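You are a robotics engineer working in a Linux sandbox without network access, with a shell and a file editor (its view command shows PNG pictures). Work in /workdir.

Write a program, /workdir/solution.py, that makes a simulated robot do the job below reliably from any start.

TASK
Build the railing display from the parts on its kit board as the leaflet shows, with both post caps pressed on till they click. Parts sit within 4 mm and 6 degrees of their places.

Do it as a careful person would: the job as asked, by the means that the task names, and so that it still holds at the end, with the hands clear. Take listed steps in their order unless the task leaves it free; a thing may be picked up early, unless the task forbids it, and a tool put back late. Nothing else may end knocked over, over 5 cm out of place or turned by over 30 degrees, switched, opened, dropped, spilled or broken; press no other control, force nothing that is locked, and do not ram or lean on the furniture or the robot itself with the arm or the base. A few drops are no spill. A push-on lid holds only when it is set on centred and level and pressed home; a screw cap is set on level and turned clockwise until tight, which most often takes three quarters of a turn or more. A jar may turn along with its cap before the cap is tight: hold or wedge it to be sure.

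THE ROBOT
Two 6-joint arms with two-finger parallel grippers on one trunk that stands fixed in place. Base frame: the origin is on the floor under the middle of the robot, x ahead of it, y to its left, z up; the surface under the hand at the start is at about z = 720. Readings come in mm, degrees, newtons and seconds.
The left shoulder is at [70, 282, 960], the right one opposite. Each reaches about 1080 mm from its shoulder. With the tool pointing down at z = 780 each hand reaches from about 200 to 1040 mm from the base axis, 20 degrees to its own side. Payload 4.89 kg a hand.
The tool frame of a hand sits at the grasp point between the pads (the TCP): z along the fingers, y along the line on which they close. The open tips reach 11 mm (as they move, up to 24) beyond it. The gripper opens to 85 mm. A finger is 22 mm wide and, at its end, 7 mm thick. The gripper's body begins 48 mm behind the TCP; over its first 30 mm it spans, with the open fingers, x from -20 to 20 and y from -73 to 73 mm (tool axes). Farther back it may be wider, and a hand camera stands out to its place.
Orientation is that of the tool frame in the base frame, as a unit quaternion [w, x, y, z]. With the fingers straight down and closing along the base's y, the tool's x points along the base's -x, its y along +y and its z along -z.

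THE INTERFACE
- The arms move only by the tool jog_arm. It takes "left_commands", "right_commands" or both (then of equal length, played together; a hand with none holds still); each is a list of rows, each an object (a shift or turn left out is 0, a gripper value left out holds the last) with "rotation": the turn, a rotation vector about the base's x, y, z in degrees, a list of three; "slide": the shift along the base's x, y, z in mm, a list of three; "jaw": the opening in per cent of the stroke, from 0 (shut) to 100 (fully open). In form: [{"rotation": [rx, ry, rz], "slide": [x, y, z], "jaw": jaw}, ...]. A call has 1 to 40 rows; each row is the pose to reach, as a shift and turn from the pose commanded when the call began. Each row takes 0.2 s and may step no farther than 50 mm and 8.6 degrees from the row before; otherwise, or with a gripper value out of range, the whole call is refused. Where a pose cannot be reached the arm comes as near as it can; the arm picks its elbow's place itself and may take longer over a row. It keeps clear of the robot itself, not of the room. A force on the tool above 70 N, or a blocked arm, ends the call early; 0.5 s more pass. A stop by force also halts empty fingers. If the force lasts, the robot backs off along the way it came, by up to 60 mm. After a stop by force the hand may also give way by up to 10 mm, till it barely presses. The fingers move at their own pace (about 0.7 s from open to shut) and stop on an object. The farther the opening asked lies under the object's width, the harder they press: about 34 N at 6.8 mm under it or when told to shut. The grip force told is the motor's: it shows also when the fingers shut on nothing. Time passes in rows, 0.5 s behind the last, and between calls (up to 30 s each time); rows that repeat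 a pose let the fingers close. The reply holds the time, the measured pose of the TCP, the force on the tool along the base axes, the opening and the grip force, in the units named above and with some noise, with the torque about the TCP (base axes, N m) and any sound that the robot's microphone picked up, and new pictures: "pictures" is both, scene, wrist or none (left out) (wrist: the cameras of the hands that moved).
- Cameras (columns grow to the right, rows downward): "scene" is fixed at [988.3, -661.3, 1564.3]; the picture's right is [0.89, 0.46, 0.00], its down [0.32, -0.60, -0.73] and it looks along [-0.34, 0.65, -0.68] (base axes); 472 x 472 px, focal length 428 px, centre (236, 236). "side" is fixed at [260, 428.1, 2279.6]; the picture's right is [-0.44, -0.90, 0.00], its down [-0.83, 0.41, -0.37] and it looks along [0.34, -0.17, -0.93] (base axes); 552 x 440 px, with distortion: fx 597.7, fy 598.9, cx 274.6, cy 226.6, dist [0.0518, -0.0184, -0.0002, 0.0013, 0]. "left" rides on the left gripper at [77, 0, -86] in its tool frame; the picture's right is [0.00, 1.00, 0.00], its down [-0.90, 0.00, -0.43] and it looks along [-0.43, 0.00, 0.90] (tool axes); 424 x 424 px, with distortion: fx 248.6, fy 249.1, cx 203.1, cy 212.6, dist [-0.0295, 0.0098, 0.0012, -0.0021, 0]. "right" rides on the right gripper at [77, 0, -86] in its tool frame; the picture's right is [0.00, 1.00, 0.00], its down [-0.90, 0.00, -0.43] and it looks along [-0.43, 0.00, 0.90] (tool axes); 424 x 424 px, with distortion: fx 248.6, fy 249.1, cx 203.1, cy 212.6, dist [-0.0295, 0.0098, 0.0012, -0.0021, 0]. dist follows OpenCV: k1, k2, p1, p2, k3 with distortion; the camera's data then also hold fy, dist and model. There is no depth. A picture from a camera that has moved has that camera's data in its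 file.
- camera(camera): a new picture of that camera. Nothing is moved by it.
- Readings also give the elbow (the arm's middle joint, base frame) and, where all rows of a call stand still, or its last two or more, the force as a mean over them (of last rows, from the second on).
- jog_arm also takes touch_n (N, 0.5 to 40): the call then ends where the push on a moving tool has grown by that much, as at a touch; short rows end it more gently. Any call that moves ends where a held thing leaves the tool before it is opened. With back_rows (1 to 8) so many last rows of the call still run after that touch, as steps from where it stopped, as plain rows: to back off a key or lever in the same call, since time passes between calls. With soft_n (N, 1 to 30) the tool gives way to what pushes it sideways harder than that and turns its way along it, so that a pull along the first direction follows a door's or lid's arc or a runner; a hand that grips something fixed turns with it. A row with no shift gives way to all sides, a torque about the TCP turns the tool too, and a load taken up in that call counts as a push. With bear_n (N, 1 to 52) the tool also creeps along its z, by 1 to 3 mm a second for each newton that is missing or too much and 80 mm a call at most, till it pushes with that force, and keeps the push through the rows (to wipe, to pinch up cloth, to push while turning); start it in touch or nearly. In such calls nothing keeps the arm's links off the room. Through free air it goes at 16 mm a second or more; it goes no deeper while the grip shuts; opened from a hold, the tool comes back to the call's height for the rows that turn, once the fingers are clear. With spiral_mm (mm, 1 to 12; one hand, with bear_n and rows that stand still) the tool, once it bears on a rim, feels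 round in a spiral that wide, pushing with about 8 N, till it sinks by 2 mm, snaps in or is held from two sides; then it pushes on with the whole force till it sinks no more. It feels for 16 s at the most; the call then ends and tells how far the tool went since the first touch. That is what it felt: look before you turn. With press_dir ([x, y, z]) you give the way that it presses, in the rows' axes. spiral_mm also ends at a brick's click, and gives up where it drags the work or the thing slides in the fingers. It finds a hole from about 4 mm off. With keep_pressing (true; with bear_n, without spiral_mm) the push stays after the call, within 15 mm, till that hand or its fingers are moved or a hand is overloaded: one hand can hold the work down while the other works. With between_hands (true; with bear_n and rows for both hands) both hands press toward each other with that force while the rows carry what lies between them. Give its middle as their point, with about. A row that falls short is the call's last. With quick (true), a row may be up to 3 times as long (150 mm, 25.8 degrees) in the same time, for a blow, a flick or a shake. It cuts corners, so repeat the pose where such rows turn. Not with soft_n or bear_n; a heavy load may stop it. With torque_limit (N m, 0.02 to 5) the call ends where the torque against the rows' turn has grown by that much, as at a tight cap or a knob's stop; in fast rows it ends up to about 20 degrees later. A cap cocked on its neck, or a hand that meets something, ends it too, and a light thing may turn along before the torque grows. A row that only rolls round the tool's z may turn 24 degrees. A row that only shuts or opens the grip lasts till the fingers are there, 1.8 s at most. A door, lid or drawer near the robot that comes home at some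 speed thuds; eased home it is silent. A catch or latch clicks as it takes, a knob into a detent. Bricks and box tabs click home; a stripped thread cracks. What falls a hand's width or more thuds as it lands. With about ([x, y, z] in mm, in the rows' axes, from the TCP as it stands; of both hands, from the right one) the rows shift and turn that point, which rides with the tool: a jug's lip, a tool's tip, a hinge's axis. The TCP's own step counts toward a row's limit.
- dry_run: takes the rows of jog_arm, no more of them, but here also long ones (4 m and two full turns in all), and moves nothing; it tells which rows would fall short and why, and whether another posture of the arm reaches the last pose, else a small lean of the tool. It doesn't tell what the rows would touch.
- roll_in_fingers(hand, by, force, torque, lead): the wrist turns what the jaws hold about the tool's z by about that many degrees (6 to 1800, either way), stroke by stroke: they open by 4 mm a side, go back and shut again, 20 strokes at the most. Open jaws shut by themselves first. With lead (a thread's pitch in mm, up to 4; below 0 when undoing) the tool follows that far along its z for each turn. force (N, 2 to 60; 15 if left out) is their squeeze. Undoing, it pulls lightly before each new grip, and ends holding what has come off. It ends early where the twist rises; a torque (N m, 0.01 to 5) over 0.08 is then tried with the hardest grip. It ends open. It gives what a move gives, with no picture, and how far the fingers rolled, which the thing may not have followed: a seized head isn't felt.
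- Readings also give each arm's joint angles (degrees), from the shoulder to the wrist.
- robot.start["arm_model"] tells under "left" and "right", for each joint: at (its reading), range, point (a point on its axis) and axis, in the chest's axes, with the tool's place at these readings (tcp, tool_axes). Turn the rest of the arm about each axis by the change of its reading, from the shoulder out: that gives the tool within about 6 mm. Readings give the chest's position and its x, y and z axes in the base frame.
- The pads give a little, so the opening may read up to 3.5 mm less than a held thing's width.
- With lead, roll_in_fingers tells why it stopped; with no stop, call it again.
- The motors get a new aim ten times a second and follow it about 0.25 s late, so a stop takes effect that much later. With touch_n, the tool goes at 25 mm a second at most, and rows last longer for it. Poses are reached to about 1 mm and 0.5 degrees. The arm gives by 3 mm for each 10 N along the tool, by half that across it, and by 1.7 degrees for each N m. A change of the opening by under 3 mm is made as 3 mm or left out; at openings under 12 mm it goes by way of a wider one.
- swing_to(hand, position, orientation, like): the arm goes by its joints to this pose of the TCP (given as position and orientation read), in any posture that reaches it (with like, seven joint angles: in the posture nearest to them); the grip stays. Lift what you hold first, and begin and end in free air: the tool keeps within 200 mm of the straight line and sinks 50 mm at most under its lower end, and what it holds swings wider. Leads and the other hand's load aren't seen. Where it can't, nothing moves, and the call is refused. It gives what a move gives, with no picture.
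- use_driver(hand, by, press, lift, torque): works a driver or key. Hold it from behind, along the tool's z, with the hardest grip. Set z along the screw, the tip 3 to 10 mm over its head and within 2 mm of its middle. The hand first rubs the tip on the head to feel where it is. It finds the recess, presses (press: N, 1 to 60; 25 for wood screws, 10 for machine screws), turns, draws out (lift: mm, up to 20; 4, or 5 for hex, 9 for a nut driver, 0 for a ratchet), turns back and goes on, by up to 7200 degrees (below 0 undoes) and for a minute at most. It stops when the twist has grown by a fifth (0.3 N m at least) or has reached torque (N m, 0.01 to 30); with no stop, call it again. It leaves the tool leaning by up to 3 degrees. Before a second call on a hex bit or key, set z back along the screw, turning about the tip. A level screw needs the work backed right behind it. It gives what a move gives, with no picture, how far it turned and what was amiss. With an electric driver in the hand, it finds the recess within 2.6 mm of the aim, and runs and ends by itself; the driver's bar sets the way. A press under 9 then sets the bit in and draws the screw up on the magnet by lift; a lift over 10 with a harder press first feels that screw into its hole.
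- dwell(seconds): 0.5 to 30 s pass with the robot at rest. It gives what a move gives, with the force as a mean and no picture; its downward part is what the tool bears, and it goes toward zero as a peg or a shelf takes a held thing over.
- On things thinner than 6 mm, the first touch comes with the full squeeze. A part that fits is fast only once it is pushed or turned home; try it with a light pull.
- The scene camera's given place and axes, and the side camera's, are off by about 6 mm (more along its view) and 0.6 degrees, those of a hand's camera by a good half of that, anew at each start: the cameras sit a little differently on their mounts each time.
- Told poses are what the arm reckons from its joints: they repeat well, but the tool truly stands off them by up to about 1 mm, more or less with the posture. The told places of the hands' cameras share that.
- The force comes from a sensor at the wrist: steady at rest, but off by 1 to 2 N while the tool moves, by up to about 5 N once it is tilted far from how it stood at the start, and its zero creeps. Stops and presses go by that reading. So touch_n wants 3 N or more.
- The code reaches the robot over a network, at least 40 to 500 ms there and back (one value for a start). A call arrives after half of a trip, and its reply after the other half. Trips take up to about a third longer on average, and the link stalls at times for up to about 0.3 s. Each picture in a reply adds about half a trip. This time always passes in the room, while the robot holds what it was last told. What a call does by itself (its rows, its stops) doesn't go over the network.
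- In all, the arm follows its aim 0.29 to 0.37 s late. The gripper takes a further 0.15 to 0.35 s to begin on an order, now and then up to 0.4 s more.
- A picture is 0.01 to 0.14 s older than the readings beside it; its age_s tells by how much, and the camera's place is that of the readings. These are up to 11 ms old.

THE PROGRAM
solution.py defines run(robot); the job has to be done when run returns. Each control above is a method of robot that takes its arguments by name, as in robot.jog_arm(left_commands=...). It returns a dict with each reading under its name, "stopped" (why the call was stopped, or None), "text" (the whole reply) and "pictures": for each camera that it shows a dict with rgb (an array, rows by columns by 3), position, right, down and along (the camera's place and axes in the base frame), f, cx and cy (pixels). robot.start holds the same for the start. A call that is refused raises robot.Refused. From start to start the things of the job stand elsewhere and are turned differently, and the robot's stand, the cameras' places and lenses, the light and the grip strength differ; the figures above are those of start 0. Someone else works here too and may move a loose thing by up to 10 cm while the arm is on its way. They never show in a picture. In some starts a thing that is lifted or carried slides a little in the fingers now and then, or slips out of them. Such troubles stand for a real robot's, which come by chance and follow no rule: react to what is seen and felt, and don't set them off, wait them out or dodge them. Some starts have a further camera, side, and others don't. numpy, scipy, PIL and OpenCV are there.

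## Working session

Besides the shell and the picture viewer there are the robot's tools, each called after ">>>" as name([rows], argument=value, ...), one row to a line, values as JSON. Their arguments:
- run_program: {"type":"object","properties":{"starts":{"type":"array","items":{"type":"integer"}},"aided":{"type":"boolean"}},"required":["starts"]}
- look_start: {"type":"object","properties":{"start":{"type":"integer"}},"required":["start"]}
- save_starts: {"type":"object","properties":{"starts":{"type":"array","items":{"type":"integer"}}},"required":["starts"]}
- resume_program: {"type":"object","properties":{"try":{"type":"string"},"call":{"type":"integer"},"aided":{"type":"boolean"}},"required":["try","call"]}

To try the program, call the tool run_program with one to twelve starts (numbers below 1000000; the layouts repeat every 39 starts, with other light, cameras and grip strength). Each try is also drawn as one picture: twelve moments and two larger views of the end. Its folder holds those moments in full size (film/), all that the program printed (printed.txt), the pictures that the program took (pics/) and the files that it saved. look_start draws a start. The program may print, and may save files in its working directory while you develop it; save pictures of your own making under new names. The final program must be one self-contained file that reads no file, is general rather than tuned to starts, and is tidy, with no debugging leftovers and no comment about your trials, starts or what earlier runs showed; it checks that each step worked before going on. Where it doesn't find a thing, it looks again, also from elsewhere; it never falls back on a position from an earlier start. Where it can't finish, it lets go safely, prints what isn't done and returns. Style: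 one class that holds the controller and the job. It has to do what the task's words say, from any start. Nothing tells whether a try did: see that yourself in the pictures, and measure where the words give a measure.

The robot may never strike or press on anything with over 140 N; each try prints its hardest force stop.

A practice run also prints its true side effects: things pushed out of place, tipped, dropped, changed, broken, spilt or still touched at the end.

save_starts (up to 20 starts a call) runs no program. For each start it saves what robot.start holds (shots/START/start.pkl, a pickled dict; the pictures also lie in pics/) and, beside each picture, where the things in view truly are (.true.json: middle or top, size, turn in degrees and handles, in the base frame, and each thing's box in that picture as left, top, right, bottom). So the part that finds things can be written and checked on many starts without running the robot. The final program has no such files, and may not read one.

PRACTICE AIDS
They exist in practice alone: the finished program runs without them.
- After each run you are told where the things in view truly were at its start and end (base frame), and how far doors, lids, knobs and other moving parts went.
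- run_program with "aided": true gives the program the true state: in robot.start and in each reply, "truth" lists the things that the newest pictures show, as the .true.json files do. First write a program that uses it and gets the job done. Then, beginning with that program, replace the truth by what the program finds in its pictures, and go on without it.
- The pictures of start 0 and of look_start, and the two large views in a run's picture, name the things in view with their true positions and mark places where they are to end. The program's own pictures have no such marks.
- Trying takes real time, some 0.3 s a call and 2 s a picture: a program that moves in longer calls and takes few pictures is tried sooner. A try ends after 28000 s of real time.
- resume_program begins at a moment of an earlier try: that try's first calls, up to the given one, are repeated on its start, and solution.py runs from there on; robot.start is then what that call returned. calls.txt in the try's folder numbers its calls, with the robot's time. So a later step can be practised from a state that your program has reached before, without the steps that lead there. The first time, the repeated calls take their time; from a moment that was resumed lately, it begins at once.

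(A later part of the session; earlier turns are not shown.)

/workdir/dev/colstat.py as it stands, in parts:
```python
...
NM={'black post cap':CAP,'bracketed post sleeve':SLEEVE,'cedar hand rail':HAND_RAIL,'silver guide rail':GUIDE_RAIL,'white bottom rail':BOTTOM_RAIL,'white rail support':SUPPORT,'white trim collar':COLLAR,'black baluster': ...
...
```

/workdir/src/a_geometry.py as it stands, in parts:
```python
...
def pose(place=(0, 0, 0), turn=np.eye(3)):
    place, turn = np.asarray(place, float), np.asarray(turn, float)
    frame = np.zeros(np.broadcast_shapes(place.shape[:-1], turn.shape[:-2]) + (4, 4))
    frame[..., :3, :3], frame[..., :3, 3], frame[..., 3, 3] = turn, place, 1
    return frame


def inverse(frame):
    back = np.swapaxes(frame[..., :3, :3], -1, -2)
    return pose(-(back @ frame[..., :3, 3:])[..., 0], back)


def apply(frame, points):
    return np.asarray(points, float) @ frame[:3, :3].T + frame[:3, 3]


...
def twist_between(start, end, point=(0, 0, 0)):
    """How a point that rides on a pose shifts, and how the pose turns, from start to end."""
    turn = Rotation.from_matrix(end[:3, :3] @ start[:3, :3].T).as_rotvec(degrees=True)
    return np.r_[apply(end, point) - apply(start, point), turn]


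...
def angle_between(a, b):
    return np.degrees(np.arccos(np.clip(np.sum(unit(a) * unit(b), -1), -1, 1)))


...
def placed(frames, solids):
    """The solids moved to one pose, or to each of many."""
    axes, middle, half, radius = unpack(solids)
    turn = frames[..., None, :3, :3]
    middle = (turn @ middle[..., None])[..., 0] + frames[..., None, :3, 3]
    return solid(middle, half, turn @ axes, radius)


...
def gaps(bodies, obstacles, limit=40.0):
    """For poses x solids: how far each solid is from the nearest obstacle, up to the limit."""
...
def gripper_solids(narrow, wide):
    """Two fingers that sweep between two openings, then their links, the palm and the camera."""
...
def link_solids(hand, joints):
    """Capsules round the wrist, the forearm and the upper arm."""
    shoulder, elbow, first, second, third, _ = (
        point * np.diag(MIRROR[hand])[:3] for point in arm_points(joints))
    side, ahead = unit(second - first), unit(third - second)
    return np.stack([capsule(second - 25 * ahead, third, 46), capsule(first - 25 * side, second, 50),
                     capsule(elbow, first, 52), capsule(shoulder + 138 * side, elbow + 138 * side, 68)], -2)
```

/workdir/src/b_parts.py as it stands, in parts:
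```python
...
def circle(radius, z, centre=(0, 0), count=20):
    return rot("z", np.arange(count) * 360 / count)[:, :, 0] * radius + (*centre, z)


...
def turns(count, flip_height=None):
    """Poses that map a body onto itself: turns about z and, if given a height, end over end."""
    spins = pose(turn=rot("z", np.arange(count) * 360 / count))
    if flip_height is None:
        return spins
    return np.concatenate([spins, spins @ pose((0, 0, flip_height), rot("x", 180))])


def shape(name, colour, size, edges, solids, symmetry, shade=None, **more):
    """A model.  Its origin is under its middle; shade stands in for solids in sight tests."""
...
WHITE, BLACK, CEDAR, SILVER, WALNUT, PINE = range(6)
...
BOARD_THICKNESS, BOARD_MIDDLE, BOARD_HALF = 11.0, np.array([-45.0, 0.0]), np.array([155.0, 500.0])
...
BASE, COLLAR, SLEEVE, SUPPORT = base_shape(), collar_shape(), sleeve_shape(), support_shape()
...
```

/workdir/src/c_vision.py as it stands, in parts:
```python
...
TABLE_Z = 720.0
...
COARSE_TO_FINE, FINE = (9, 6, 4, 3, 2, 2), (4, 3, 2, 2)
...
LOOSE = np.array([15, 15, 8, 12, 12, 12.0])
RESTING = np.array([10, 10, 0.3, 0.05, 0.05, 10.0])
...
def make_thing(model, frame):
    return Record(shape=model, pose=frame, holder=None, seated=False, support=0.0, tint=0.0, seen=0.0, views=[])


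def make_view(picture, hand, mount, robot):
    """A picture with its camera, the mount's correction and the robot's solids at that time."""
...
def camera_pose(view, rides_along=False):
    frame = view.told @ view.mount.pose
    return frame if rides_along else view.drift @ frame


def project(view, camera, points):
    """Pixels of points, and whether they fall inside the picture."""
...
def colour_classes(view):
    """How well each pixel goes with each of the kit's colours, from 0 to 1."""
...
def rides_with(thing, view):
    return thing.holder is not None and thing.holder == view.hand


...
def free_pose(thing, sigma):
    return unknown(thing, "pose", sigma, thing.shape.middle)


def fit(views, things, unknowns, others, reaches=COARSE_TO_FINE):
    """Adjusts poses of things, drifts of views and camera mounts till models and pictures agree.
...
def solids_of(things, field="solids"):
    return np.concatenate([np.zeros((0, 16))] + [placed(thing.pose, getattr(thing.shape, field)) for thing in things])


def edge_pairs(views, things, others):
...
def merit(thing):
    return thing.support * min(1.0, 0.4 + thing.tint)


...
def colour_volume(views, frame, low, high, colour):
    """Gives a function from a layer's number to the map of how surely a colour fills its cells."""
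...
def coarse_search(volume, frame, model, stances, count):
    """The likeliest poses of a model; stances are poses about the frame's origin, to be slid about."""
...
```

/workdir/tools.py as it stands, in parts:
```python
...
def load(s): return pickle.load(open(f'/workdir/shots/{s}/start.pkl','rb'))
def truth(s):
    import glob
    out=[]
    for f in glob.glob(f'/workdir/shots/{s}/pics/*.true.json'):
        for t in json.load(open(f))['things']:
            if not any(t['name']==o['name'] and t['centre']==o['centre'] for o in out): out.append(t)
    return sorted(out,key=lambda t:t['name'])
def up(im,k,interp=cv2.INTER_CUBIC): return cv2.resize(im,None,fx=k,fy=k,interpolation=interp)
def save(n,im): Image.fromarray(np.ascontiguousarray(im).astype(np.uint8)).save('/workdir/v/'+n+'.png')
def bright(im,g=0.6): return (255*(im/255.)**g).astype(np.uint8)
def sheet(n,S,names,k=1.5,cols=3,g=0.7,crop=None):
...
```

```bash
cd /workdir; cat tools.py dev/ctl.py dev/colstat.py dev/kin.py; cat solution.py
```

```text
import pickle, json, numpy as np, cv2
from PIL import Image
def load(s): return pickle.load(open(f'/workdir/shots/{s}/start.pkl','rb'))
def truth(s):
    import glob
    out=[]
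    for f in glob.glob(f'/workdir/shots/{s}/pics/*.true.json'):
        for t in json.load(open(f))['things']:
            if not any(t['name']==o['name'] and t['centre']==o['centre'] for o in out): out.append(t)
    return sorted(out,key=lambda t:t['name'])
def up(im,k,interp=cv2.INTER_CUBIC): return cv2.resize(im,None,fx=k,fy=k,interpolation=interp)
def save(n,im): Image.fromarray(np.ascontiguousarray(im).astype(np.uint8)).save('/workdir/v/'+n+'.png')
def bright(im,g=0.6): return (255*(im/255.)**g).astype(np.uint8)
def sheet(n,S,names,k=1.5,cols=3,g=0.7,crop=None):
    ims=[]
    for a in names:
        im=S[a]['rgb']
        if crop: im=im[crop[1]:crop[3],crop[0]:crop[2]]
        im=np.ascontiguousarray(up(bright(im,g),k)); cv2.putText(im,str(a),(5,20),0,0.7,(0,255,0),2); ims.append(im)
    while len(ims)%cols: ims.append(ims[0]*0)
    save(n,np.vstack([np.hstack(ims[j:j+cols]) for j in range(0,len(ims),cols)]))
import numpy as np, pickle, time
from kin import *
class Dev:
    def __init__(s,robot):
        s.r=robot; s.st=robot.start; s.shots={}
    def T(s,h): return read(s.st,h)
    def rows(s,h,Ts):
        T0=s.T(h)
        return [dict(slide=[float(v) for v in T[:3,3]-T0[:3,3]],rotation=[float(v) for v in Rotation.from_matrix(T[:3,:3]@T0[:3,:3].T).as_rotvec(degrees=True)]) for T in Ts]
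    def jog(s,h,Ts,**k):
        for i in range(0,len(Ts),40):
            s.st=s.r.jog_arm(**{h+'_commands':s.rows(h,Ts[i:i+40])},**k)
            if s.st['stopped']: print('STOP',s.st['stopped']); break
    def go(s,h,T,**k):
        q0=np.delete(s.st[h+'_joint angles'],2); q1,sl=ik(h,T)
        if sl<0: print('unreachable',T[:3,3],sl); return False
        n=2
        while True:
            Ts=fk(h,q0+(q1-q0)*np.linspace(0,1,n+1)[:,None])
            if np.linalg.norm(np.diff(Ts[:,:3,3],axis=0),axis=1).max()<40 and np.degrees(Rotation.from_matrix(Ts[1:,:3,:3]@Ts[:-1,:3,:3].transpose(0,2,1)).magnitude()).max()<7.5: break
            n+=1
        s.jog(h,list(Ts[1:])+[T],**k); return True
    def line(s,h,T,step=40,**k):
        T0=s.T(h); rv=Rotation.from_matrix(T[:3,:3]@T0[:3,:3].T).as_rotvec(); d=T[:3,3]-T0[:3,3]
        n=int(max(np.linalg.norm(d)/step,np.degrees(np.linalg.norm(rv))/7.5))+1
        s.jog(h,[pose(T0[:3,3]+d*f,Rotation.from_rotvec(rv*f).as_matrix()@T0[:3,:3]) for f in np.arange(1,n+1)/n],**k)
    def shift(s,h,d,**k):
        T=s.T(h); T[:3,3]+=d; s.line(h,T,**k)
    def jaw(s,h,w):
        s.st=s.r.jog_arm(**{h+'_commands':[dict(jaw=w/0.85)]}); print('jaw',w,s.st[h+'_grip_width'],s.st[h+'_grasp_force'])
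    def snap(s,h,name):
        rep=s.r.camera(camera=h); p=dict(rep['pictures'][h]); p['tool']={k:s.T(k) for k in('left','right')}; p['w']={k:s.st[k+'_grip_width'] for k in('left','right')};p['hand']=h; p['truth']=rep.get('truth')
        s.shots[name]=p; pickle.dump(s.shots,open('shots.pkl','wb'))
    def look(s,h,target,dist,az,pitch,name,up=12):
        R=rot('z',az)@rot('y',-pitch)@DOWN
        ray=R@rot('y',-25.5+up)@[0,0,1]
        if s.go(h,pose(np.array(target)-dist*ray-R@[77,0,-86],R)): s.snap(h,name)
def tp(p,az=0,pitch=0,roll=0): return pose(p,rot('z',az)@rot('y',-pitch)@DOWN@rot('z',roll))
import sys; sys.path[:0]=['/workdir','/workdir/src','/workdir/dev']
from meas import camT,proj
from tools import *
from b_parts import *
NM={'black post cap':CAP,'bracketed post sleeve':SLEEVE,'cedar hand rail':HAND_RAIL,'silver guide rail':GUIDE_RAIL,'white bottom rail':BOTTOM_RAIL,'white rail support':SUPPORT,'white trim collar':COLLAR,'black baluster':BALUSTER}
def tpose(t):
    s=NM[t['name']]; R=rot('z',t['yaw']); p=np.array([*t['centre'][:2],t['foot_top_z'][0]])
    if s is SLEEVE: p=p-R[:,0]*9
    return s,pose(p,R)
def site(T):
    b=[t for t in T if 'baluster' in t['name']]; return pose((b[0]['centre'][0]+55,max(t['centre'][1] for t in b)+276,731))
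if __name__=='__main__':
  rng=np.random.default_rng(0); out={}
  for i in range(40):
    s=load(i); T=truth(i); S=site(T)
    for cam in HANDS:
        p=s['pictures'][cam]; C=camT(p); im=cv2.GaussianBlur(p['rgb'].astype(np.float32),(0,0),.8)
        def samp(P):
            uv=proj(p,C,P); ok=(uv>5).all(1)&(uv[:,0]<418)&(uv[:,1]<243); uv=np.round(uv[ok]).astype(int); return im[uv[:,1],uv[:,0]]
        g=lambda lo,hi: rng.uniform(lo,hi,(200,3))
        d={'pine':samp(apply(S,g((-195,-480,0),(-90,480,0)))),'table':samp(apply(S,g((-225,-500,-11),(-208,500,-11)))),'walnut':samp(apply(S,g((-60,-130,28),(-20,130,28)))),'floor':samp(apply(S,g((-500,-300,-100),(-330,300,-100))))}
        for t in T:
            if t['name'] not in NM or t['tilt']: continue
            sh,P=tpose(t)
            if sh in(BOTTOM_RAIL,GUIDE_RAIL,HAND_RAIL): d[sh.name]=samp(apply(P,g((-135,-8,sh.size[2]),(135,8,sh.size[2]))))
            if sh is SLEEVE: d['sleeve']=samp(apply(P,g((-15,-15,70),(15,15,150))))
            if sh is BALUSTER: d['bal']=samp(apply(P,g((0,0,50),(0,0,140))))
            if sh is CAP: d['cap']=samp(apply(P,g((-15,-15,25),(15,15,25))))
        for k,v in d.items():
            if len(v)>30: out.setdefault(k,{})[i,cam]=np.median(v,0)
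  np.set_printoptions(precision=2,suppress=True)
  F=lambda v: np.stack([np.log(v[...,1]),np.log(v[...,0]/v[...,1]),np.log(v[...,1]/v[...,2])],-1)
  for k,v in out.items():
    a=F(np.array(list(v.values()))); r=np.array([F(v[j])-F(out['pine'][j]) for j in v if j in out['pine']])
    print('%-12s n%3d'%(k,len(a)),'abs',np.percentile(a,3,0),np.percentile(a,97,0),' rel pine',np.percentile(r,3,0),np.median(r,0),np.percentile(r,97,0))
import numpy as np
from scipy.spatial.transform import Rotation
DOWN=np.diag([-1.,1,-1])
def rot(axis,deg):
    a=np.radians(np.asarray(deg,float)); c,s=np.cos(a),np.sin(a)
    i='xyz'.index(axis); j,k=(i+1)%3,(i+2)%3
    M=np.zeros(a.shape+(3,3)); M[...,i,i]=1; M[...,j,j]=c; M[...,k,k]=c; M[...,j,k]=-s; M[...,k,j]=s
    return M
def pose(p=(0,0,0),R=np.eye(3)):
    p=np.asarray(p,float); R=np.asarray(R,float)
    T=np.zeros(np.broadcast_shapes(p.shape[:-1],R.shape[:-2])+(4,4)); T[...,:3,:3]=R; T[...,:3,3]=p; T[...,3,3]=1
    return T
MIR=np.diag([1.,-1,1,1])
B=np.array([60.,-420,960])
A2,A3,D4,D5,D6=425,392,134.,100,242
def fk(hand,q):
    q=np.asarray(q,float); q1,q2,q4,q5,q6,q7=np.moveaxis(q,-1,0)
    ph=q2+q4-q5; r=np.radians
    w=np.stack([A2*np.sin(r(q2))+A3*np.sin(r(q2+q4))+D5*np.cos(r(ph)),D4+0*q1,A2*np.cos(r(q2))+A3*np.cos(r(q2+q4))-D5*np.sin(r(ph))],-1)
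    Rz=rot('z',q1); R=Rz@rot('y',ph)@rot('x',90-q6)@DOWN@rot('z',q7)
    T=pose(B+(Rz@w[...,None])[...,0]+D6*R[...,2],R)
    return MIR@T@MIR if hand=='left' else T
def ik(hand,T):
    if hand=='left': T=MIR@T@MIR
    R=T[...,:3,:3]; w=T[...,:3,3]-D6*R[...,2]-B
    r=np.hypot(w[...,0],w[...,1]); q1=np.degrees(np.arctan2(w[...,1],w[...,0])-np.arcsin(np.clip(D4/r,0,1)))
    M=rot('z',-q1)@R@DOWN
    b=np.arcsin(np.clip(-M[...,1,2],-1,1)); ph=np.arctan2(M[...,0,2],M[...,2,2]); c=np.arctan2(M[...,1,0],M[...,1,1])
    u=np.sqrt(np.maximum(r*r-D4*D4,0))-D5*np.cos(ph); z=w[...,2]+D5*np.sin(ph)
    L=np.hypot(u,z); q4=np.arccos(np.clip((L*L-A2*A2-A3*A3)/(2*A2*A3),-1,1))
    q2=np.arctan2(u,z)-np.arctan2(A3*np.sin(q4),A2+A3*np.cos(q4))
    d=np.degrees
    return np.stack([q1,d(q2),d(q4),d(q2+q4-ph),90-d(b),-d(c)],-1),A2+A3-L
def read(st,hand):
    q=st[hand+'_orientation']; return pose(st[hand+'_position'],Rotation.from_quat([q[1],q[2],q[3],q[0]]).as_matrix())
import sys; sys.path.insert(0,'/workdir/dev')
from ctl import *
def run(robot):
    d=Dev(robot)
    T=robot.start['truth']; b=[t for t in T if 'baluster' in t['name']]; S=np.array((b[0]['centre'][0]+55,max(t['centre'][1] for t in b)+276,731.))
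    def view(h,x,y,z,az,pitch,name):
        T=tp(S+[x,y,z],az,pitch); base=np.array([60,420 if h=='left' else -420,T[2,3]])
        while ik(h,T)[1]<15: T[:3,3]+=(base-T[:3,3])*.01
        d.go(h,T); d.snap(h,name); d.shots[name]['q']={k:np.delete(d.st[k+'_joint angles'],2) for k in('left','right')}; d.shots[name]['site']=S
    d.go('right',tp([480,-400,1150]))
    view('left',-90,-100,330,-35,15,0)
    view('left',-130,100,330,0,10,1)
    view('left',0,280,330,-30,0,2)
    view('left',-120,330,310,25,15,3)
    view('left',-20,470,320,0,0,4)
    view('left',-120,500,300,-15,15,5)
    d.go('left',tp([520,450,1100]))
    view('right',-120,-470,350,5,15,6)
    view('right',30,-380,350,-10,10,7)
    view('right',-130,-300,340,-20,10,8)
    view('right',0,-200,350,20,20,9)
    view('right',-100,-120,330,45,15,10)
    pickle.dump(d.shots,open('shots.pkl','wb'))
```

```bash
cd /workdir; python -c "
from tools import *
S=pickle.load(open('runs/006_start37/shots.pkl','rb'))
sheet('s37',S,list(range(11)),k=1.0,cols=4,g=0.8)
for t in truth(37): print(t)
"
```

```text
{'name': 'black baluster', 'centre': [758.0, -93.0, 804.0], 'size': [16.0, 16.0, 146.0], 'yaw': -90.0, 'tilt': 0, 'foot_top_z': [731.0, 877.0], 'box': [300, 242, 306, 275]}
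{'name': 'black baluster', 'centre': [758.0, -140.0, 804.0], 'size': [16.0, 16.0, 146.0], 'yaw': -90.0, 'tilt': 0, 'foot_top_z': [731.0, 877.0], 'box': [310, 250, 316, 283]}
{'name': 'black baluster', 'centre': [758.0, -187.0, 804.0], 'size': [16.0, 16.0, 146.0], 'yaw': -90.0, 'tilt': 0, 'foot_top_z': [731.0, 877.0], 'box': [320, 259, 327, 292]}
{'name': 'black baluster', 'centre': [758.0, -234.0, 804.0], 'size': [16.0, 16.0, 146.0], 'yaw': -90.0, 'tilt': 0, 'foot_top_z': [731.0, 877.0], 'box': [330, 267, 338, 301]}
{'name': 'black baluster', 'centre': [758.0, -281.0, 804.0], 'size': [16.0, 16.0, 146.0], 'yaw': -90.0, 'tilt': 0, 'foot_top_z': [731.0, 877.0], 'box': [340, 276, 349, 311]}
{'name': 'black post cap', 'centre': [845.0, 481.0, 748.0], 'size': [60.0, 60.0, 34.0], 'yaw': 16.0, 'tilt': 0, 'foot_top_z': [731.0, 765.0]}
{'name': 'black post cap', 'centre': [886.0, 584.0, 748.0], 'size': [60.0, 60.0, 34.0], 'yaw': 164.0, 'tilt': 0, 'foot_top_z': [731.0, 765.0], 'box': [211, 166, 226, 179]}
{'name': 'bracketed post sleeve', 'centre': [855.0, -368.0, 831.0], 'size': [74.0, 56.0, 220.0], 'yaw': 86.0, 'tilt': 35, 'foot_top_z': [720.0, 942.0], 'box': [364, 269, 427, 302]}
{'name': 'bracketed post sleeve', 'centre': [753.0, -385.0, 828.0], 'size': [74.0, 56.0, 220.0], 'yaw': 180.0, 'tilt': 32, 'foot_top_z': [720.0, 936.0], 'box': [342, 283, 406, 331]}
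{'name': 'cedar hand rail', 'centre': [618.0, -142.0, 739.0], 'size': [281.0, 48.0, 26.0], 'yaw': -87.0, 'tilt': 16, 'foot_top_z': [719.0, 758.0], 'box': [239, 275, 314, 339]}
{'name': 'silver guide rail', 'centre': [663.0, 183.0, 742.0], 'size': [281.0, 30.0, 22.0], 'yaw': -90.0, 'tilt': 0, 'foot_top_z': [731.0, 753.0], 'box': [215, 237, 256, 271]}
{'name': 'vice jaw', 'centre': [532.0, -580.0, 950.0], 'moves': 'slides', 'axis': [-1.0, 0.0, 0.0], 'now': -0.0, 'shut_open': [0.0, 80.0], 'box': [331, 329, 409, 401]}
{'name': 'white bottom rail', 'centre': [595.0, 573.0, 735.0], 'size': [281.0, 30.0, 30.0], 'yaw': 90.0, 'tilt': 0, 'foot_top_z': [720.0, 750.0], 'box': [134, 180, 169, 209]}
{'name': 'white rail support', 'centre': [828.0, 733.0, 742.0], 'size': [24.0, 24.0, 45.0], 'yaw': -48.0, 'tilt': 0, 'foot_top_z': [720.0, 765.0], 'box': [188, 157, 192, 169]}
{'name': 'white trim collar', 'centre': [752.0, 505.0, 740.0], 'size': [74.0, 74.0, 18.0], 'yaw': -95.0, 'tilt': 0, 'foot_top_z': [731.0, 749.0], 'box': [188, 185, 215, 202]}
{'name': 'white trim collar', 'centre': [720.0, 610.0, 740.0], 'size': [74.0, 74.0, 18.0], 'yaw': 12.0, 'tilt': 0, 'foot_top_z': [731.0, 749.0], 'box': [166, 176, 194, 194]}
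```

View /workdir/v/s37.png

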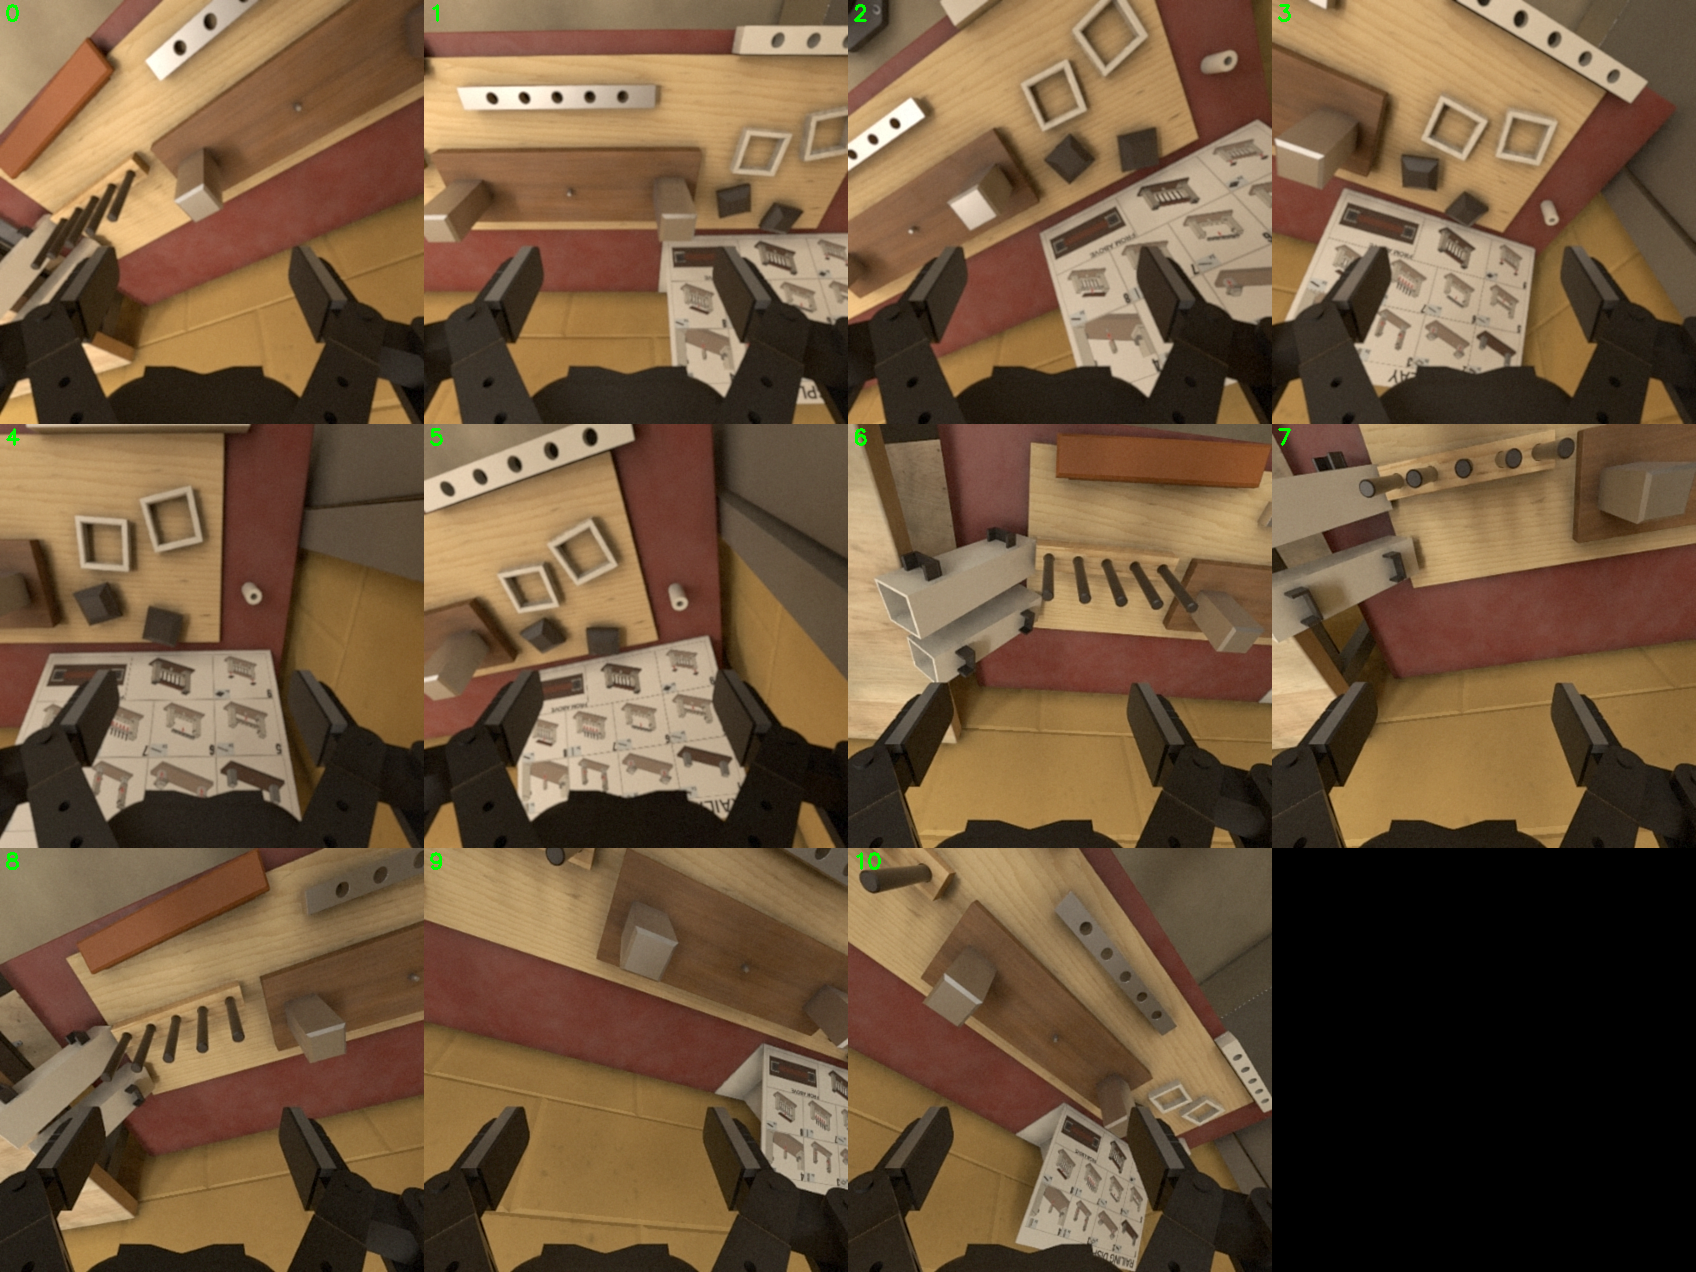

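View /workdir/start0/pics/000_scene.png

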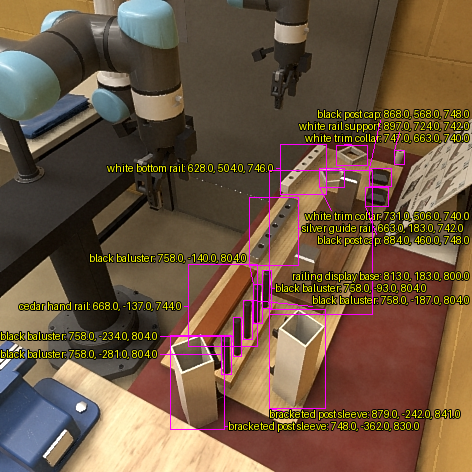

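```bash
cd /workdir; cat > src/d_search.py <<'EOF'
from c_vision import *  # BUILD


# ---------------------------------------------------------------------------- finding the parts

LEVELS = (0.0, -BOARD_THICKNESS)
TABLE_LOW, TABLE_HIGH = np.array([-250.0, -700.0]), np.array([330.0, 630.0])
TRUSTED = 0.42


def resting(model, turn, level):
    """The pose with that turn, the middle over the origin and the lowest point at that level."""
    x, y, _ = turn @ model.middle
    return pose((-x, -y, level - (model.points @ turn.T)[:, 2].min()), turn)


def stances(model):
    """The ways in which a part may stand, lie or lean, as far as its outline tells them apart."""
    def headings(span, step):
        return rot("z", np.arange(0, span, step))

    ways = {"support": [np.eye(3), *headings(180, 20) @ rot("x", 90)],
            "baluster": [np.eye(3), *headings(180, 5) @ rot("x", 90)],
            "sleeve": [*headings(90, 22.5), *headings(180, 6) @ rot("x", 90)],
            "collar": headings(90, 10), "cap": headings(90, 15)}.get(model.name, headings(180, 3))
    found = [resting(model, turn, level) for turn in ways for level in LEVELS]
    if model is SLEEVE:
        found += [resting(model, heading @ rot("x", lean) @ spin, LEVELS[1])
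                  for heading in headings(360, 15) for lean in (14, 25, 36) for spin in headings(90, 30)]
    return found


def look_alikes(model):
    """Poses, relative to a fitted one, in which the part has much the same outline."""
    if model is SLEEVE:
        return turns(4, model.size[2])
    rolls = {"collar": [0], "support": [0], "baluster": [0], "cap": [0, 180]}.get(model.name, [0, 90, 180, 270])
    return [pose(model.middle, rot("x", roll)) @ pose(-model.middle) for roll in rolls]


def middle_of(thing):
    return apply(thing.pose, thing.shape.middle)


def tell_apart(views, thing, others):
    """Tries the look-alikes of a fitted pose and keeps the one that the pictures bear out best."""
    rivals = [make_thing(thing.shape, thing.pose @ change) for change in look_alikes(thing.shape)]
    for rival in rivals:
        rival.holder = thing.holder
        fit(views, [rival], [free_pose(rival, LOOSE)], others, FINE)
    best = max(rivals, key=merit)
    thing.pose, thing.support, thing.tint, thing.seen = best.pose, best.support, best.tint, best.seen


def settle(views, thing, site, others):
    """Puts a part that was found nearly flat on the board or the table exactly flat on it."""
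    local = inverse(site) @ thing.pose
    axis = np.abs(local[2, :3]).argmax()
    normal = local[:3, axis] * np.sign(local[2, axis])
    x, y, _ = apply(local, thing.shape.middle)
    turn = Rotation.from_rotvec(np.cross(normal, UP)).as_matrix() @ local[:3, :3]
    lowest = apply(local, thing.shape.points)[:, 2].min()
    level = min(LEVELS, key=lambda height: abs(height - lowest))
    if angle_between(normal, UP) < 5 and abs(level - lowest) < 5:
        flat = make_thing(thing.shape, site @ pose((x, y, 0)) @ resting(thing.shape, turn, level))
        fit(views, [flat], [free_pose(flat, RESTING)], others, FINE)
        if flat.support > 0.9 * thing.support:
            thing.pose, thing.support, thing.tint, thing.seen = flat.pose, flat.support, flat.tint, flat.seen


def overlaps(thing, others, depth=6.0):
    """Whether a part, as fitted, reaches into any of the others."""
    core = placed(thing.pose, thing.shape.shade)
    same_place = any(norm(middle_of(other) - middle_of(thing)) < 0.5 * thing.shape.size.min()
                     for other in others if other.shape is thing.shape)
    return same_place or gaps(core, solids_of(others, "shade")).min() < -depth


def search(model, views, site, others, wanted=1, low=TABLE_LOW, high=TABLE_HIGH):
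    """Up to so many parts of one kind that lie in a stretch of the table, the surest first."""
    volume = colour_volume(views, site, low, high, model.colour)
    candidates = []
    for _, frame in coarse_search(volume, site, model, stances(model), wanted + 6):
        thing = make_thing(model, frame)
        if not overlaps(thing, others, 10):
            fit(views, [thing], [free_pose(thing, LOOSE)], others)
            candidates.append(thing)
    found = []
    for thing in sorted(candidates, key=merit, reverse=True)[:wanted + 2]:
        if merit(thing) > 0.5 * TRUSTED and not overlaps(thing, others + found):
            tell_apart(views, thing, others + found)
            settle(views, thing, site, others + found)
            found.append(thing)
    return sorted(found, key=merit, reverse=True)[:wanted]


def search_base(views):
    """The display's base, from its dark plate."""
    level = pose((0, 0, TABLE_Z + BOARD_THICKNESS))
    volume = colour_volume(views, level, (450, -500), (1250, 900), WALNUT)
    candidates = [make_thing(BASE, frame) for _, frame in
                  coarse_search(volume, level, BASE, pose(turn=rot("z", np.arange(-45, 46, 5))), 5)]
    for base in candidates:
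        fit(views, [base], [free_pose(base, RESTING * (3, 3, 10, 1, 1, 1))], [], (14, 12, 9, 6, 4, 3, 3))
    return max(candidates, key=merit, default=None)
EOF
cat > dev/vt.py <<'EOF'
import sys,time; sys.path[:0]=['/workdir','/workdir/src','/workdir/dev']
from tools import *
from d_search import *
from colstat import NM,tpose,site as tsite
np.set_printoptions(precision=2,suppress=True,linewidth=160)
def read(st,hand):
    q=st[hand+'_orientation']; return pose(st[hand+'_position'],Rotation.from_quat([q[1],q[2],q[3],q[0]]).as_matrix())
def robot_solids(tool,w,q,hand):
    out=[]
    for h in HANDS:
        g=placed(tool[h],gripper_solids(w[h],w[h]))
        out.append(np.delete(g,[8,9,10],0) if h==hand else np.concatenate([g,link_solids(h,q[h])]))
    return np.concatenate(out)
def start_views(s,mounts,names=HANDS):
    tool={h:read(s,h) for h in HANDS}; w={h:s[h+'_grip_width'] for h in HANDS}; q={h:np.delete(s[h+'_joint angles'],2) for h in HANDS}
    return [make_view(s['pictures'][n],n,mounts[n],robot_solids(tool,w,q,n)) for n in names if n in s['pictures']]
def draw(view,things,k=2,g=0.8,rgb=None):
    im=np.ascontiguousarray(up(bright(rgb,g),k))
    for v,t,e in edge_pairs([view],things,[]):
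        if v is not view: continue
        px=project(v,camera_pose(v,rides_with(t,v)),apply(t.pose,t.shape.points[e.index]))[0]
        for p in (px+.5)*k: cv2.circle(im,(int(p[0]),int(p[1])),1,(0,255,0),-1)
    return im
def grid(n,ims,cols):
    ims=list(ims)
    while len(ims)%cols: ims.append(ims[0]*0)
    save(n,np.vstack([np.hstack(ims[j:j+cols]) for j in range(0,len(ims),cols)]))
if __name__=='__main__':
    for i in range(40):
        s=load(i); mounts={n:Record(pose=np.eye(4)) for n in s['pictures']}
        V=start_views(s,mounts,('left','right','scene')); t0=time.time()
        b=search_base(V); S=tsite(truth(i))
        print(i,twist_between(S,b.pose),'%.2f %.2f %d  %.1fs'%(b.support,b.tint,b.seen,time.time()-t0))
EOF
python dev/vt.py
```

```text
0 [-4.65 26.16  0.11  0.04 -0.    0.19] 0.43 0.49 856  1.3s
1 [-1.68 -0.54  0.52 -0.01  0.02 -0.03] 0.66 0.64 647  1.1s
2 [-8.16 -1.24  6.02  0.04 -0.01  0.52] 0.44 0.50 736  1.3s
3 [ 34.97 332.27  -8.59  -0.01  -0.01  -7.77] 0.28 0.39 677  1.4s
4 [-4.35 -3.09 -1.69 -0.01  0.02  0.32] 0.59 0.46 749  1.3s
5 [  -4.37 -157.1     4.36    0.     -0.01   -0.13] 0.28 0.46 630  1.1s
6 [ 3.77  0.77 -5.38  0.03  0.    0.34] 0.44 0.55 685  1.1s
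7 [ 0.85  0.69 -6.09 -0.03 -0.01 -0.33] 0.50 0.47 826  1.1s
8 [-0.28  0.55 -4.46 -0.    0.02  0.14] 0.50 0.54 792  1.1s
9 [130.41 170.92  -0.    -0.01   0.01 -44.55] 0.17 0.42 665  1.1s
10 [ 4.35 -1.36  3.58 -0.04  0.    2.45] 0.32 0.45 843  1.2s
11 [-3.01 -4.03  2.56  0.07 -0.01  0.07] 0.45 0.59 838  1.2s
12 [13.18  2.41  7.65 -0.   -0.    6.56] 0.32 0.45 594  1.1s
13 [ 10.11   1.94 -13.33   0.06   0.01  -0.63] 0.54 0.60 739  1.0s
14 [-3.23  0.11  4.84  0.02  0.02  0.01] 0.62 0.60 740  1.1s
15 [ -8.91 316.78  -5.13  -0.     0.01   0.37] 0.34 0.45 615  1.2s
16 [-4.78  7.95 10.95  0.05  0.02 -0.2 ] 0.44 0.52 656  1.1s
17 [-0.18 -3.6   0.05 -0.07  0.   -0.02] 0.45 0.59 823  1.2s
18 [-92.97 309.52   1.76  -0.    -0.    31.4 ] 0.20 0.40 651  1.2s
19 [ 1.84  4.59  0.02  0.05  0.02 -0.17] 0.54 0.64 739  1.1s
20 [ 1.32 -0.89 -3.66 -0.    0.01  0.14] 0.68 0.63 651  1.1s
21 [3.4  1.16 0.27 0.   0.   2.03] 0.42 0.45 648  1.2s
22 [ 1.13  2.24 -3.81 -0.06 -0.02  0.22] 0.50 0.63 815  1.3s
23 [-1.19 -5.09 -4.54 -0.11 -0.02 -1.  ] 0.43 0.61 757  1.4s
24 [-11.66 -89.17  11.65   0.     0.     0.42] 0.31 0.40 776  1.4s
25 [-6.54  0.42  2.8   0.01 -0.    0.23] 0.54 0.39 457  1.3s
26 [  1.85 218.79  -4.28  -0.    -0.    -0.26] 0.19 0.38 626  1.4s
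27 [  4.35 240.85  -3.12  -0.     0.    -0.17] 0.25 0.34 541  1.2s
28 [ 4.18  7.34 -8.65 -0.05  0.03 -0.44] 0.44 0.49 751  1.2s
29 [-4.03  2.81  3.51 -0.02  0.    0.47] 0.68 0.69 716  1.1s
30 [ -0.81 -78.4    3.16   0.     0.02   0.13] 0.31 0.31 750  1.1s
31 [  0.26 264.09  -9.7   -0.01  -0.     0.78] 0.22 0.41 710  1.1s
32 [ 1.62 -1.84 -3.36  0.05  0.   -0.24] 0.56 0.53 816  1.1s
33 [ -19.13 -214.23   12.      0.02    0.01    0.52] 0.28 0.33 710  1.0s
34 [ -8.72 219.88   7.72  -0.02  -0.    -0.01] 0.24 0.38 572  1.1s
35 [-13.7   -8.4    4.41   0.01   0.01   0.27] 0.43 0.43 723  1.2s
36 [  0.44 345.94   1.26  -0.04   0.01  -0.32] 0.29 0.54 562  1.1s
37 [-9.12  1.69  4.33 -0.    0.01  0.29] 0.53 0.43 694  1.2s
38 [-2.53  0.66 -0.37 -0.08  0.01 -0.18] 0.66 0.69 701  1.1s
39 [-0.77 -2.76 -1.37  0.05 -0.01 -0.48] 0.55 0.60 558  1.1s
```

```bash
cd /workdir; cat > /tmp/t.py <<'EOF'
import sys; sys.path[:0]=['/workdir/dev']
from vt import *
ims=[]
for i in (3,9,26):
    s=load(i); mounts={n:Record(pose=np.eye(4)) for n in s['pictures']}
    V=start_views(s,mounts,('left','right','scene'))
    b=make_thing(BASE,tsite(truth(i)))
    for v in V:
        ims.append(draw(v,[b],1,rgb=s['pictures'][v.hand]['rgb'])[:424,:424])
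    c=[np.dstack([colour_classes(v)[k]*255 for k in (WALNUT,PINE,WHITE)])[:424,:424] for v in V[:1]]
    ims+=c
grid('t',ims,4)
EOF
python /tmp/t.py
```

```text
(no output)
```

View /workdir/v/t.png

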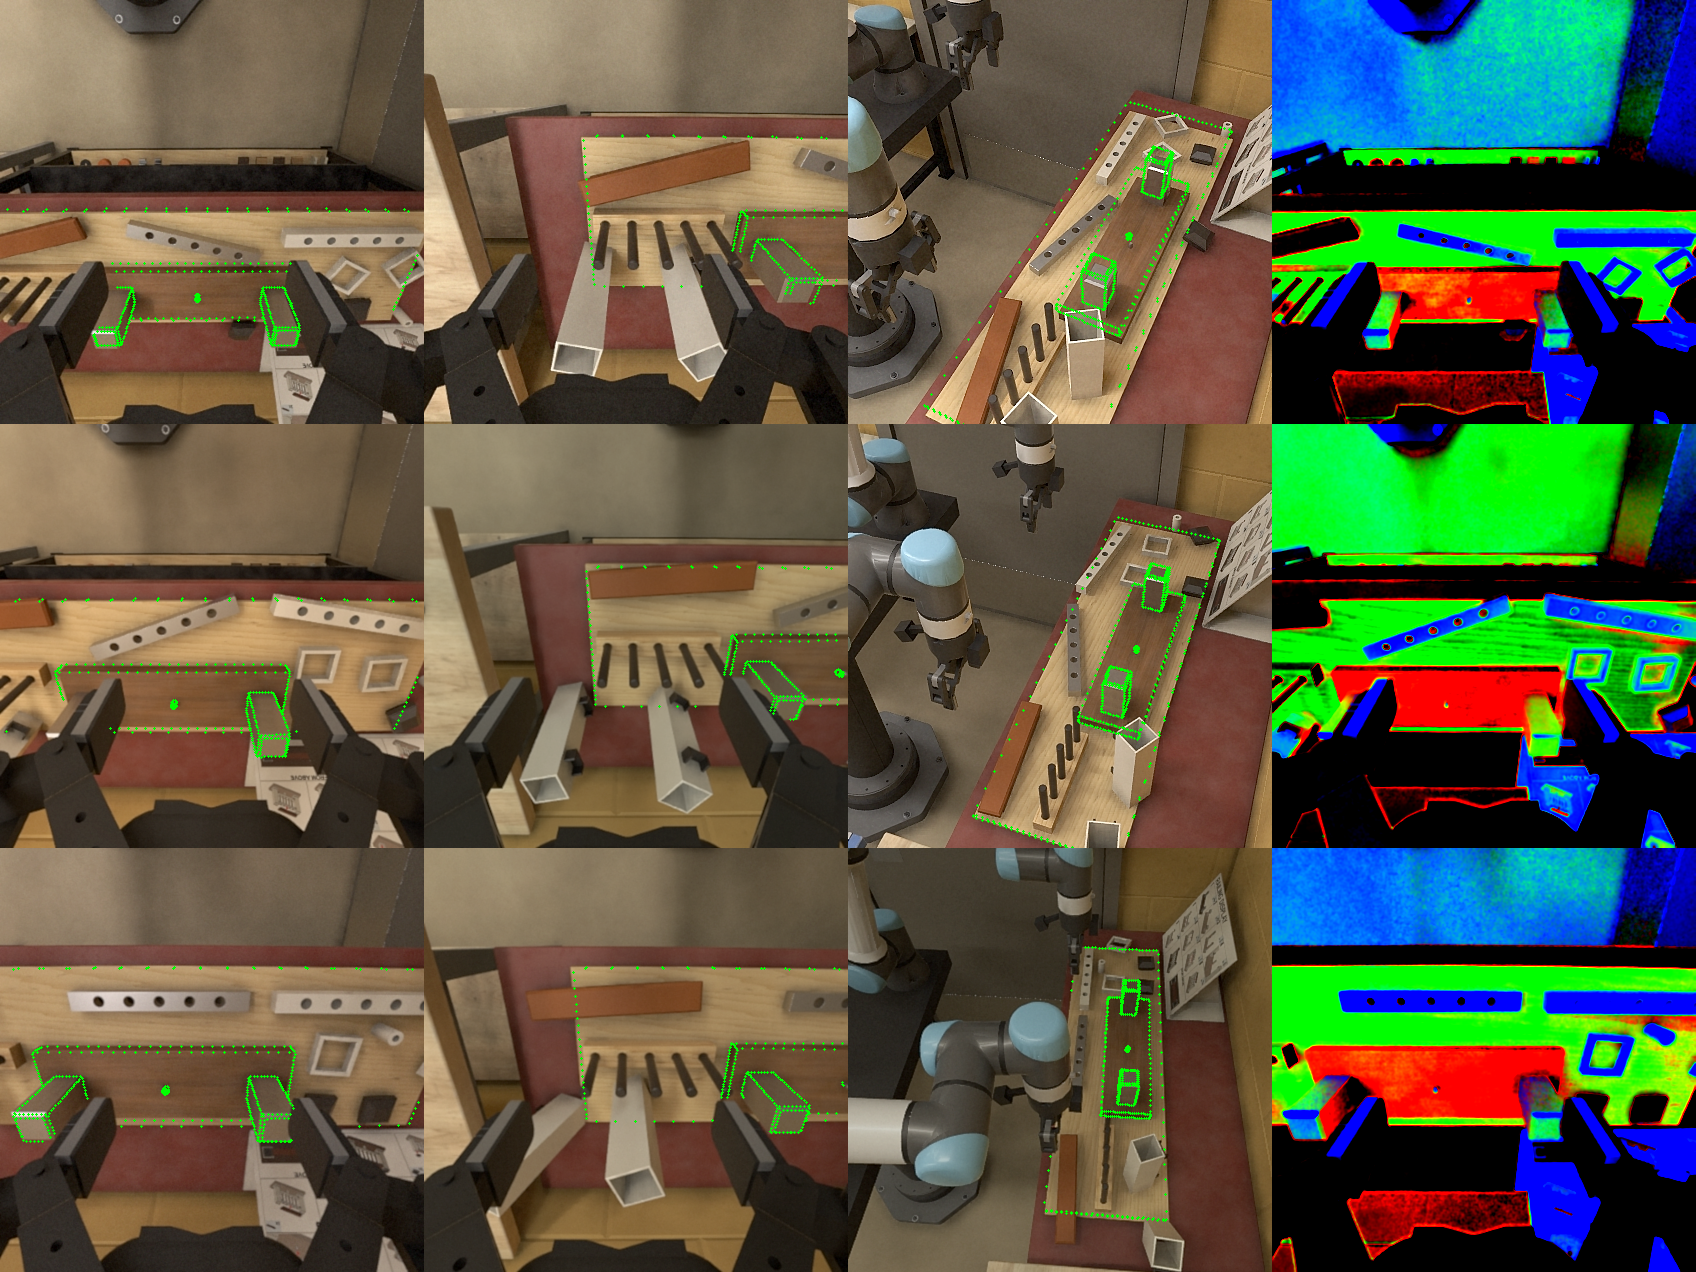

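```bash
cd /workdir; cat > /tmp/t.py <<'EOF'
import sys; sys.path[:0]=['/workdir/dev']
from vt import *
ims=[]
for i in (3,9,26,36,15,18):
    s=load(i); mounts={n:Record(pose=np.eye(4)) for n in s['pictures']}
    S=tsite(truth(i))
    for names in (('left','right'),('left','right','scene')):
        V=start_views(s,mounts,names)
        level = pose((0, 0, 731))
        vol=colour_volume(V, level, (450, -500), (1250, 900), WALNUT)
        im=np.dstack([vol[0](5)*255]*3).astype(np.uint8).copy()
        for sc,f in coarse_search(vol, level, BASE, pose(turn=rot("z", np.arange(-45, 46, 5))), 5):
            print(i,'%.2f'%sc,twist_between(S,f)[[0,1,5]],end=' ')
            cv2.circle(im,(int((f[1,3]+500)/4),int((f[0,3]-450)/4)),2,(255,0,0),-1)
        cv2.circle(im,(int((S[1,3]+500)/4),int((S[0,3]-450)/4)),2,(0,255,0),-1)
        print(); ims.append(im)
grid('t',ims,4)
EOF
python /tmp/t.py
```

```text
3 0.27 [  11. -231.    5.] 3 0.25 [  -5. -219.    0.] 3 0.24 [ -29. -259.   -5.] 3 0.24 [  -5. -263.    0.] 3 0.23 [ -29. -151.  -10.] 
3 0.25 [151. 161. -45.] 3 0.24 [  11. -231.    5.] 3 0.24 [  -5. -263.    0.] 3 0.24 [ 35. 329.  -5.] 3 0.23 [151. 181. -45.] 
9 0.25 [-63. 201.  15.] 9 0.24 [ -7. 173.   0.] 9 0.24 [-27. 205.  10.] 9 0.24 [-39. 229.  15.] 9 0.24 [ -7. 197.   0.] 
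9 0.24 [-51. 265.  15.] 9 0.24 [-51. 205.  15.] 9 0.24 [-27. 201.  10.] 9 0.23 [129. 173. -45.] 9 0.23 [-35. 253.  15.] 
26 0.27 [-39. 205.  10.] 26 0.25 [ -3. 217.   0.] 26 0.25 [ 21. 221.   0.] 26 0.24 [   9. -147.    5.] 26 0.24 [  41. -139.    5.] 
26 0.23 [ -7. 217.   0.] 26 0.23 [-43. 205.  10.] 26 0.22 [-27. 221.  10.] 26 0.22 [ -7. 177.   0.] 26 0.22 [ -55. -259.  -15.] 
36 0.24 [ -1. 117.   0.] 36 0.22 [ -1. 193.   0.] 36 0.22 [ -1. 233.   0.] 36 0.21 [ -25. -151.   -5.] 36 0.21 [ -85. -167.  -20.] 
36 0.27 [ -1. 245.   0.] 36 0.25 [ 15. 181.  -5.] 36 0.25 [ -1. 353.   0.] 36 0.25 [ 19. 253.  -5.] 36 0.24 [ 15. 161.  -5.] 
15 0.25 [  -5. -279.    0.] 15 0.23 [-37.  25. -10.] 15 0.22 [  35. -283.   15.] 15 0.21 [-41. -59. -10.] 15 0.21 [-105.  121.   30.] 
15 0.25 [ 11. 309.  -5.] 15 0.23 [-13. 313.   0.] 15 0.23 [ 11. 237.  -5.] 15 0.22 [-101.  285.   30.] 15 0.22 [ 31. 313. -10.] 
18 0.28 [  -7. -191.    0.] 18 0.28 [  21. -183.    0.] 18 0.26 [  -7. -159.    0.] 18 0.25 [ -43. -199.  -10.] 18 0.25 [  49. -187.  -10.] 
18 0.29 [-83. 277.  30.] 18 0.28 [-47. 281.  15.] 18 0.28 [-83. 309.  30.] 18 0.28 [  9. 169.  -5.] 18 0.28 [ 29. 253.  -5.] 
```

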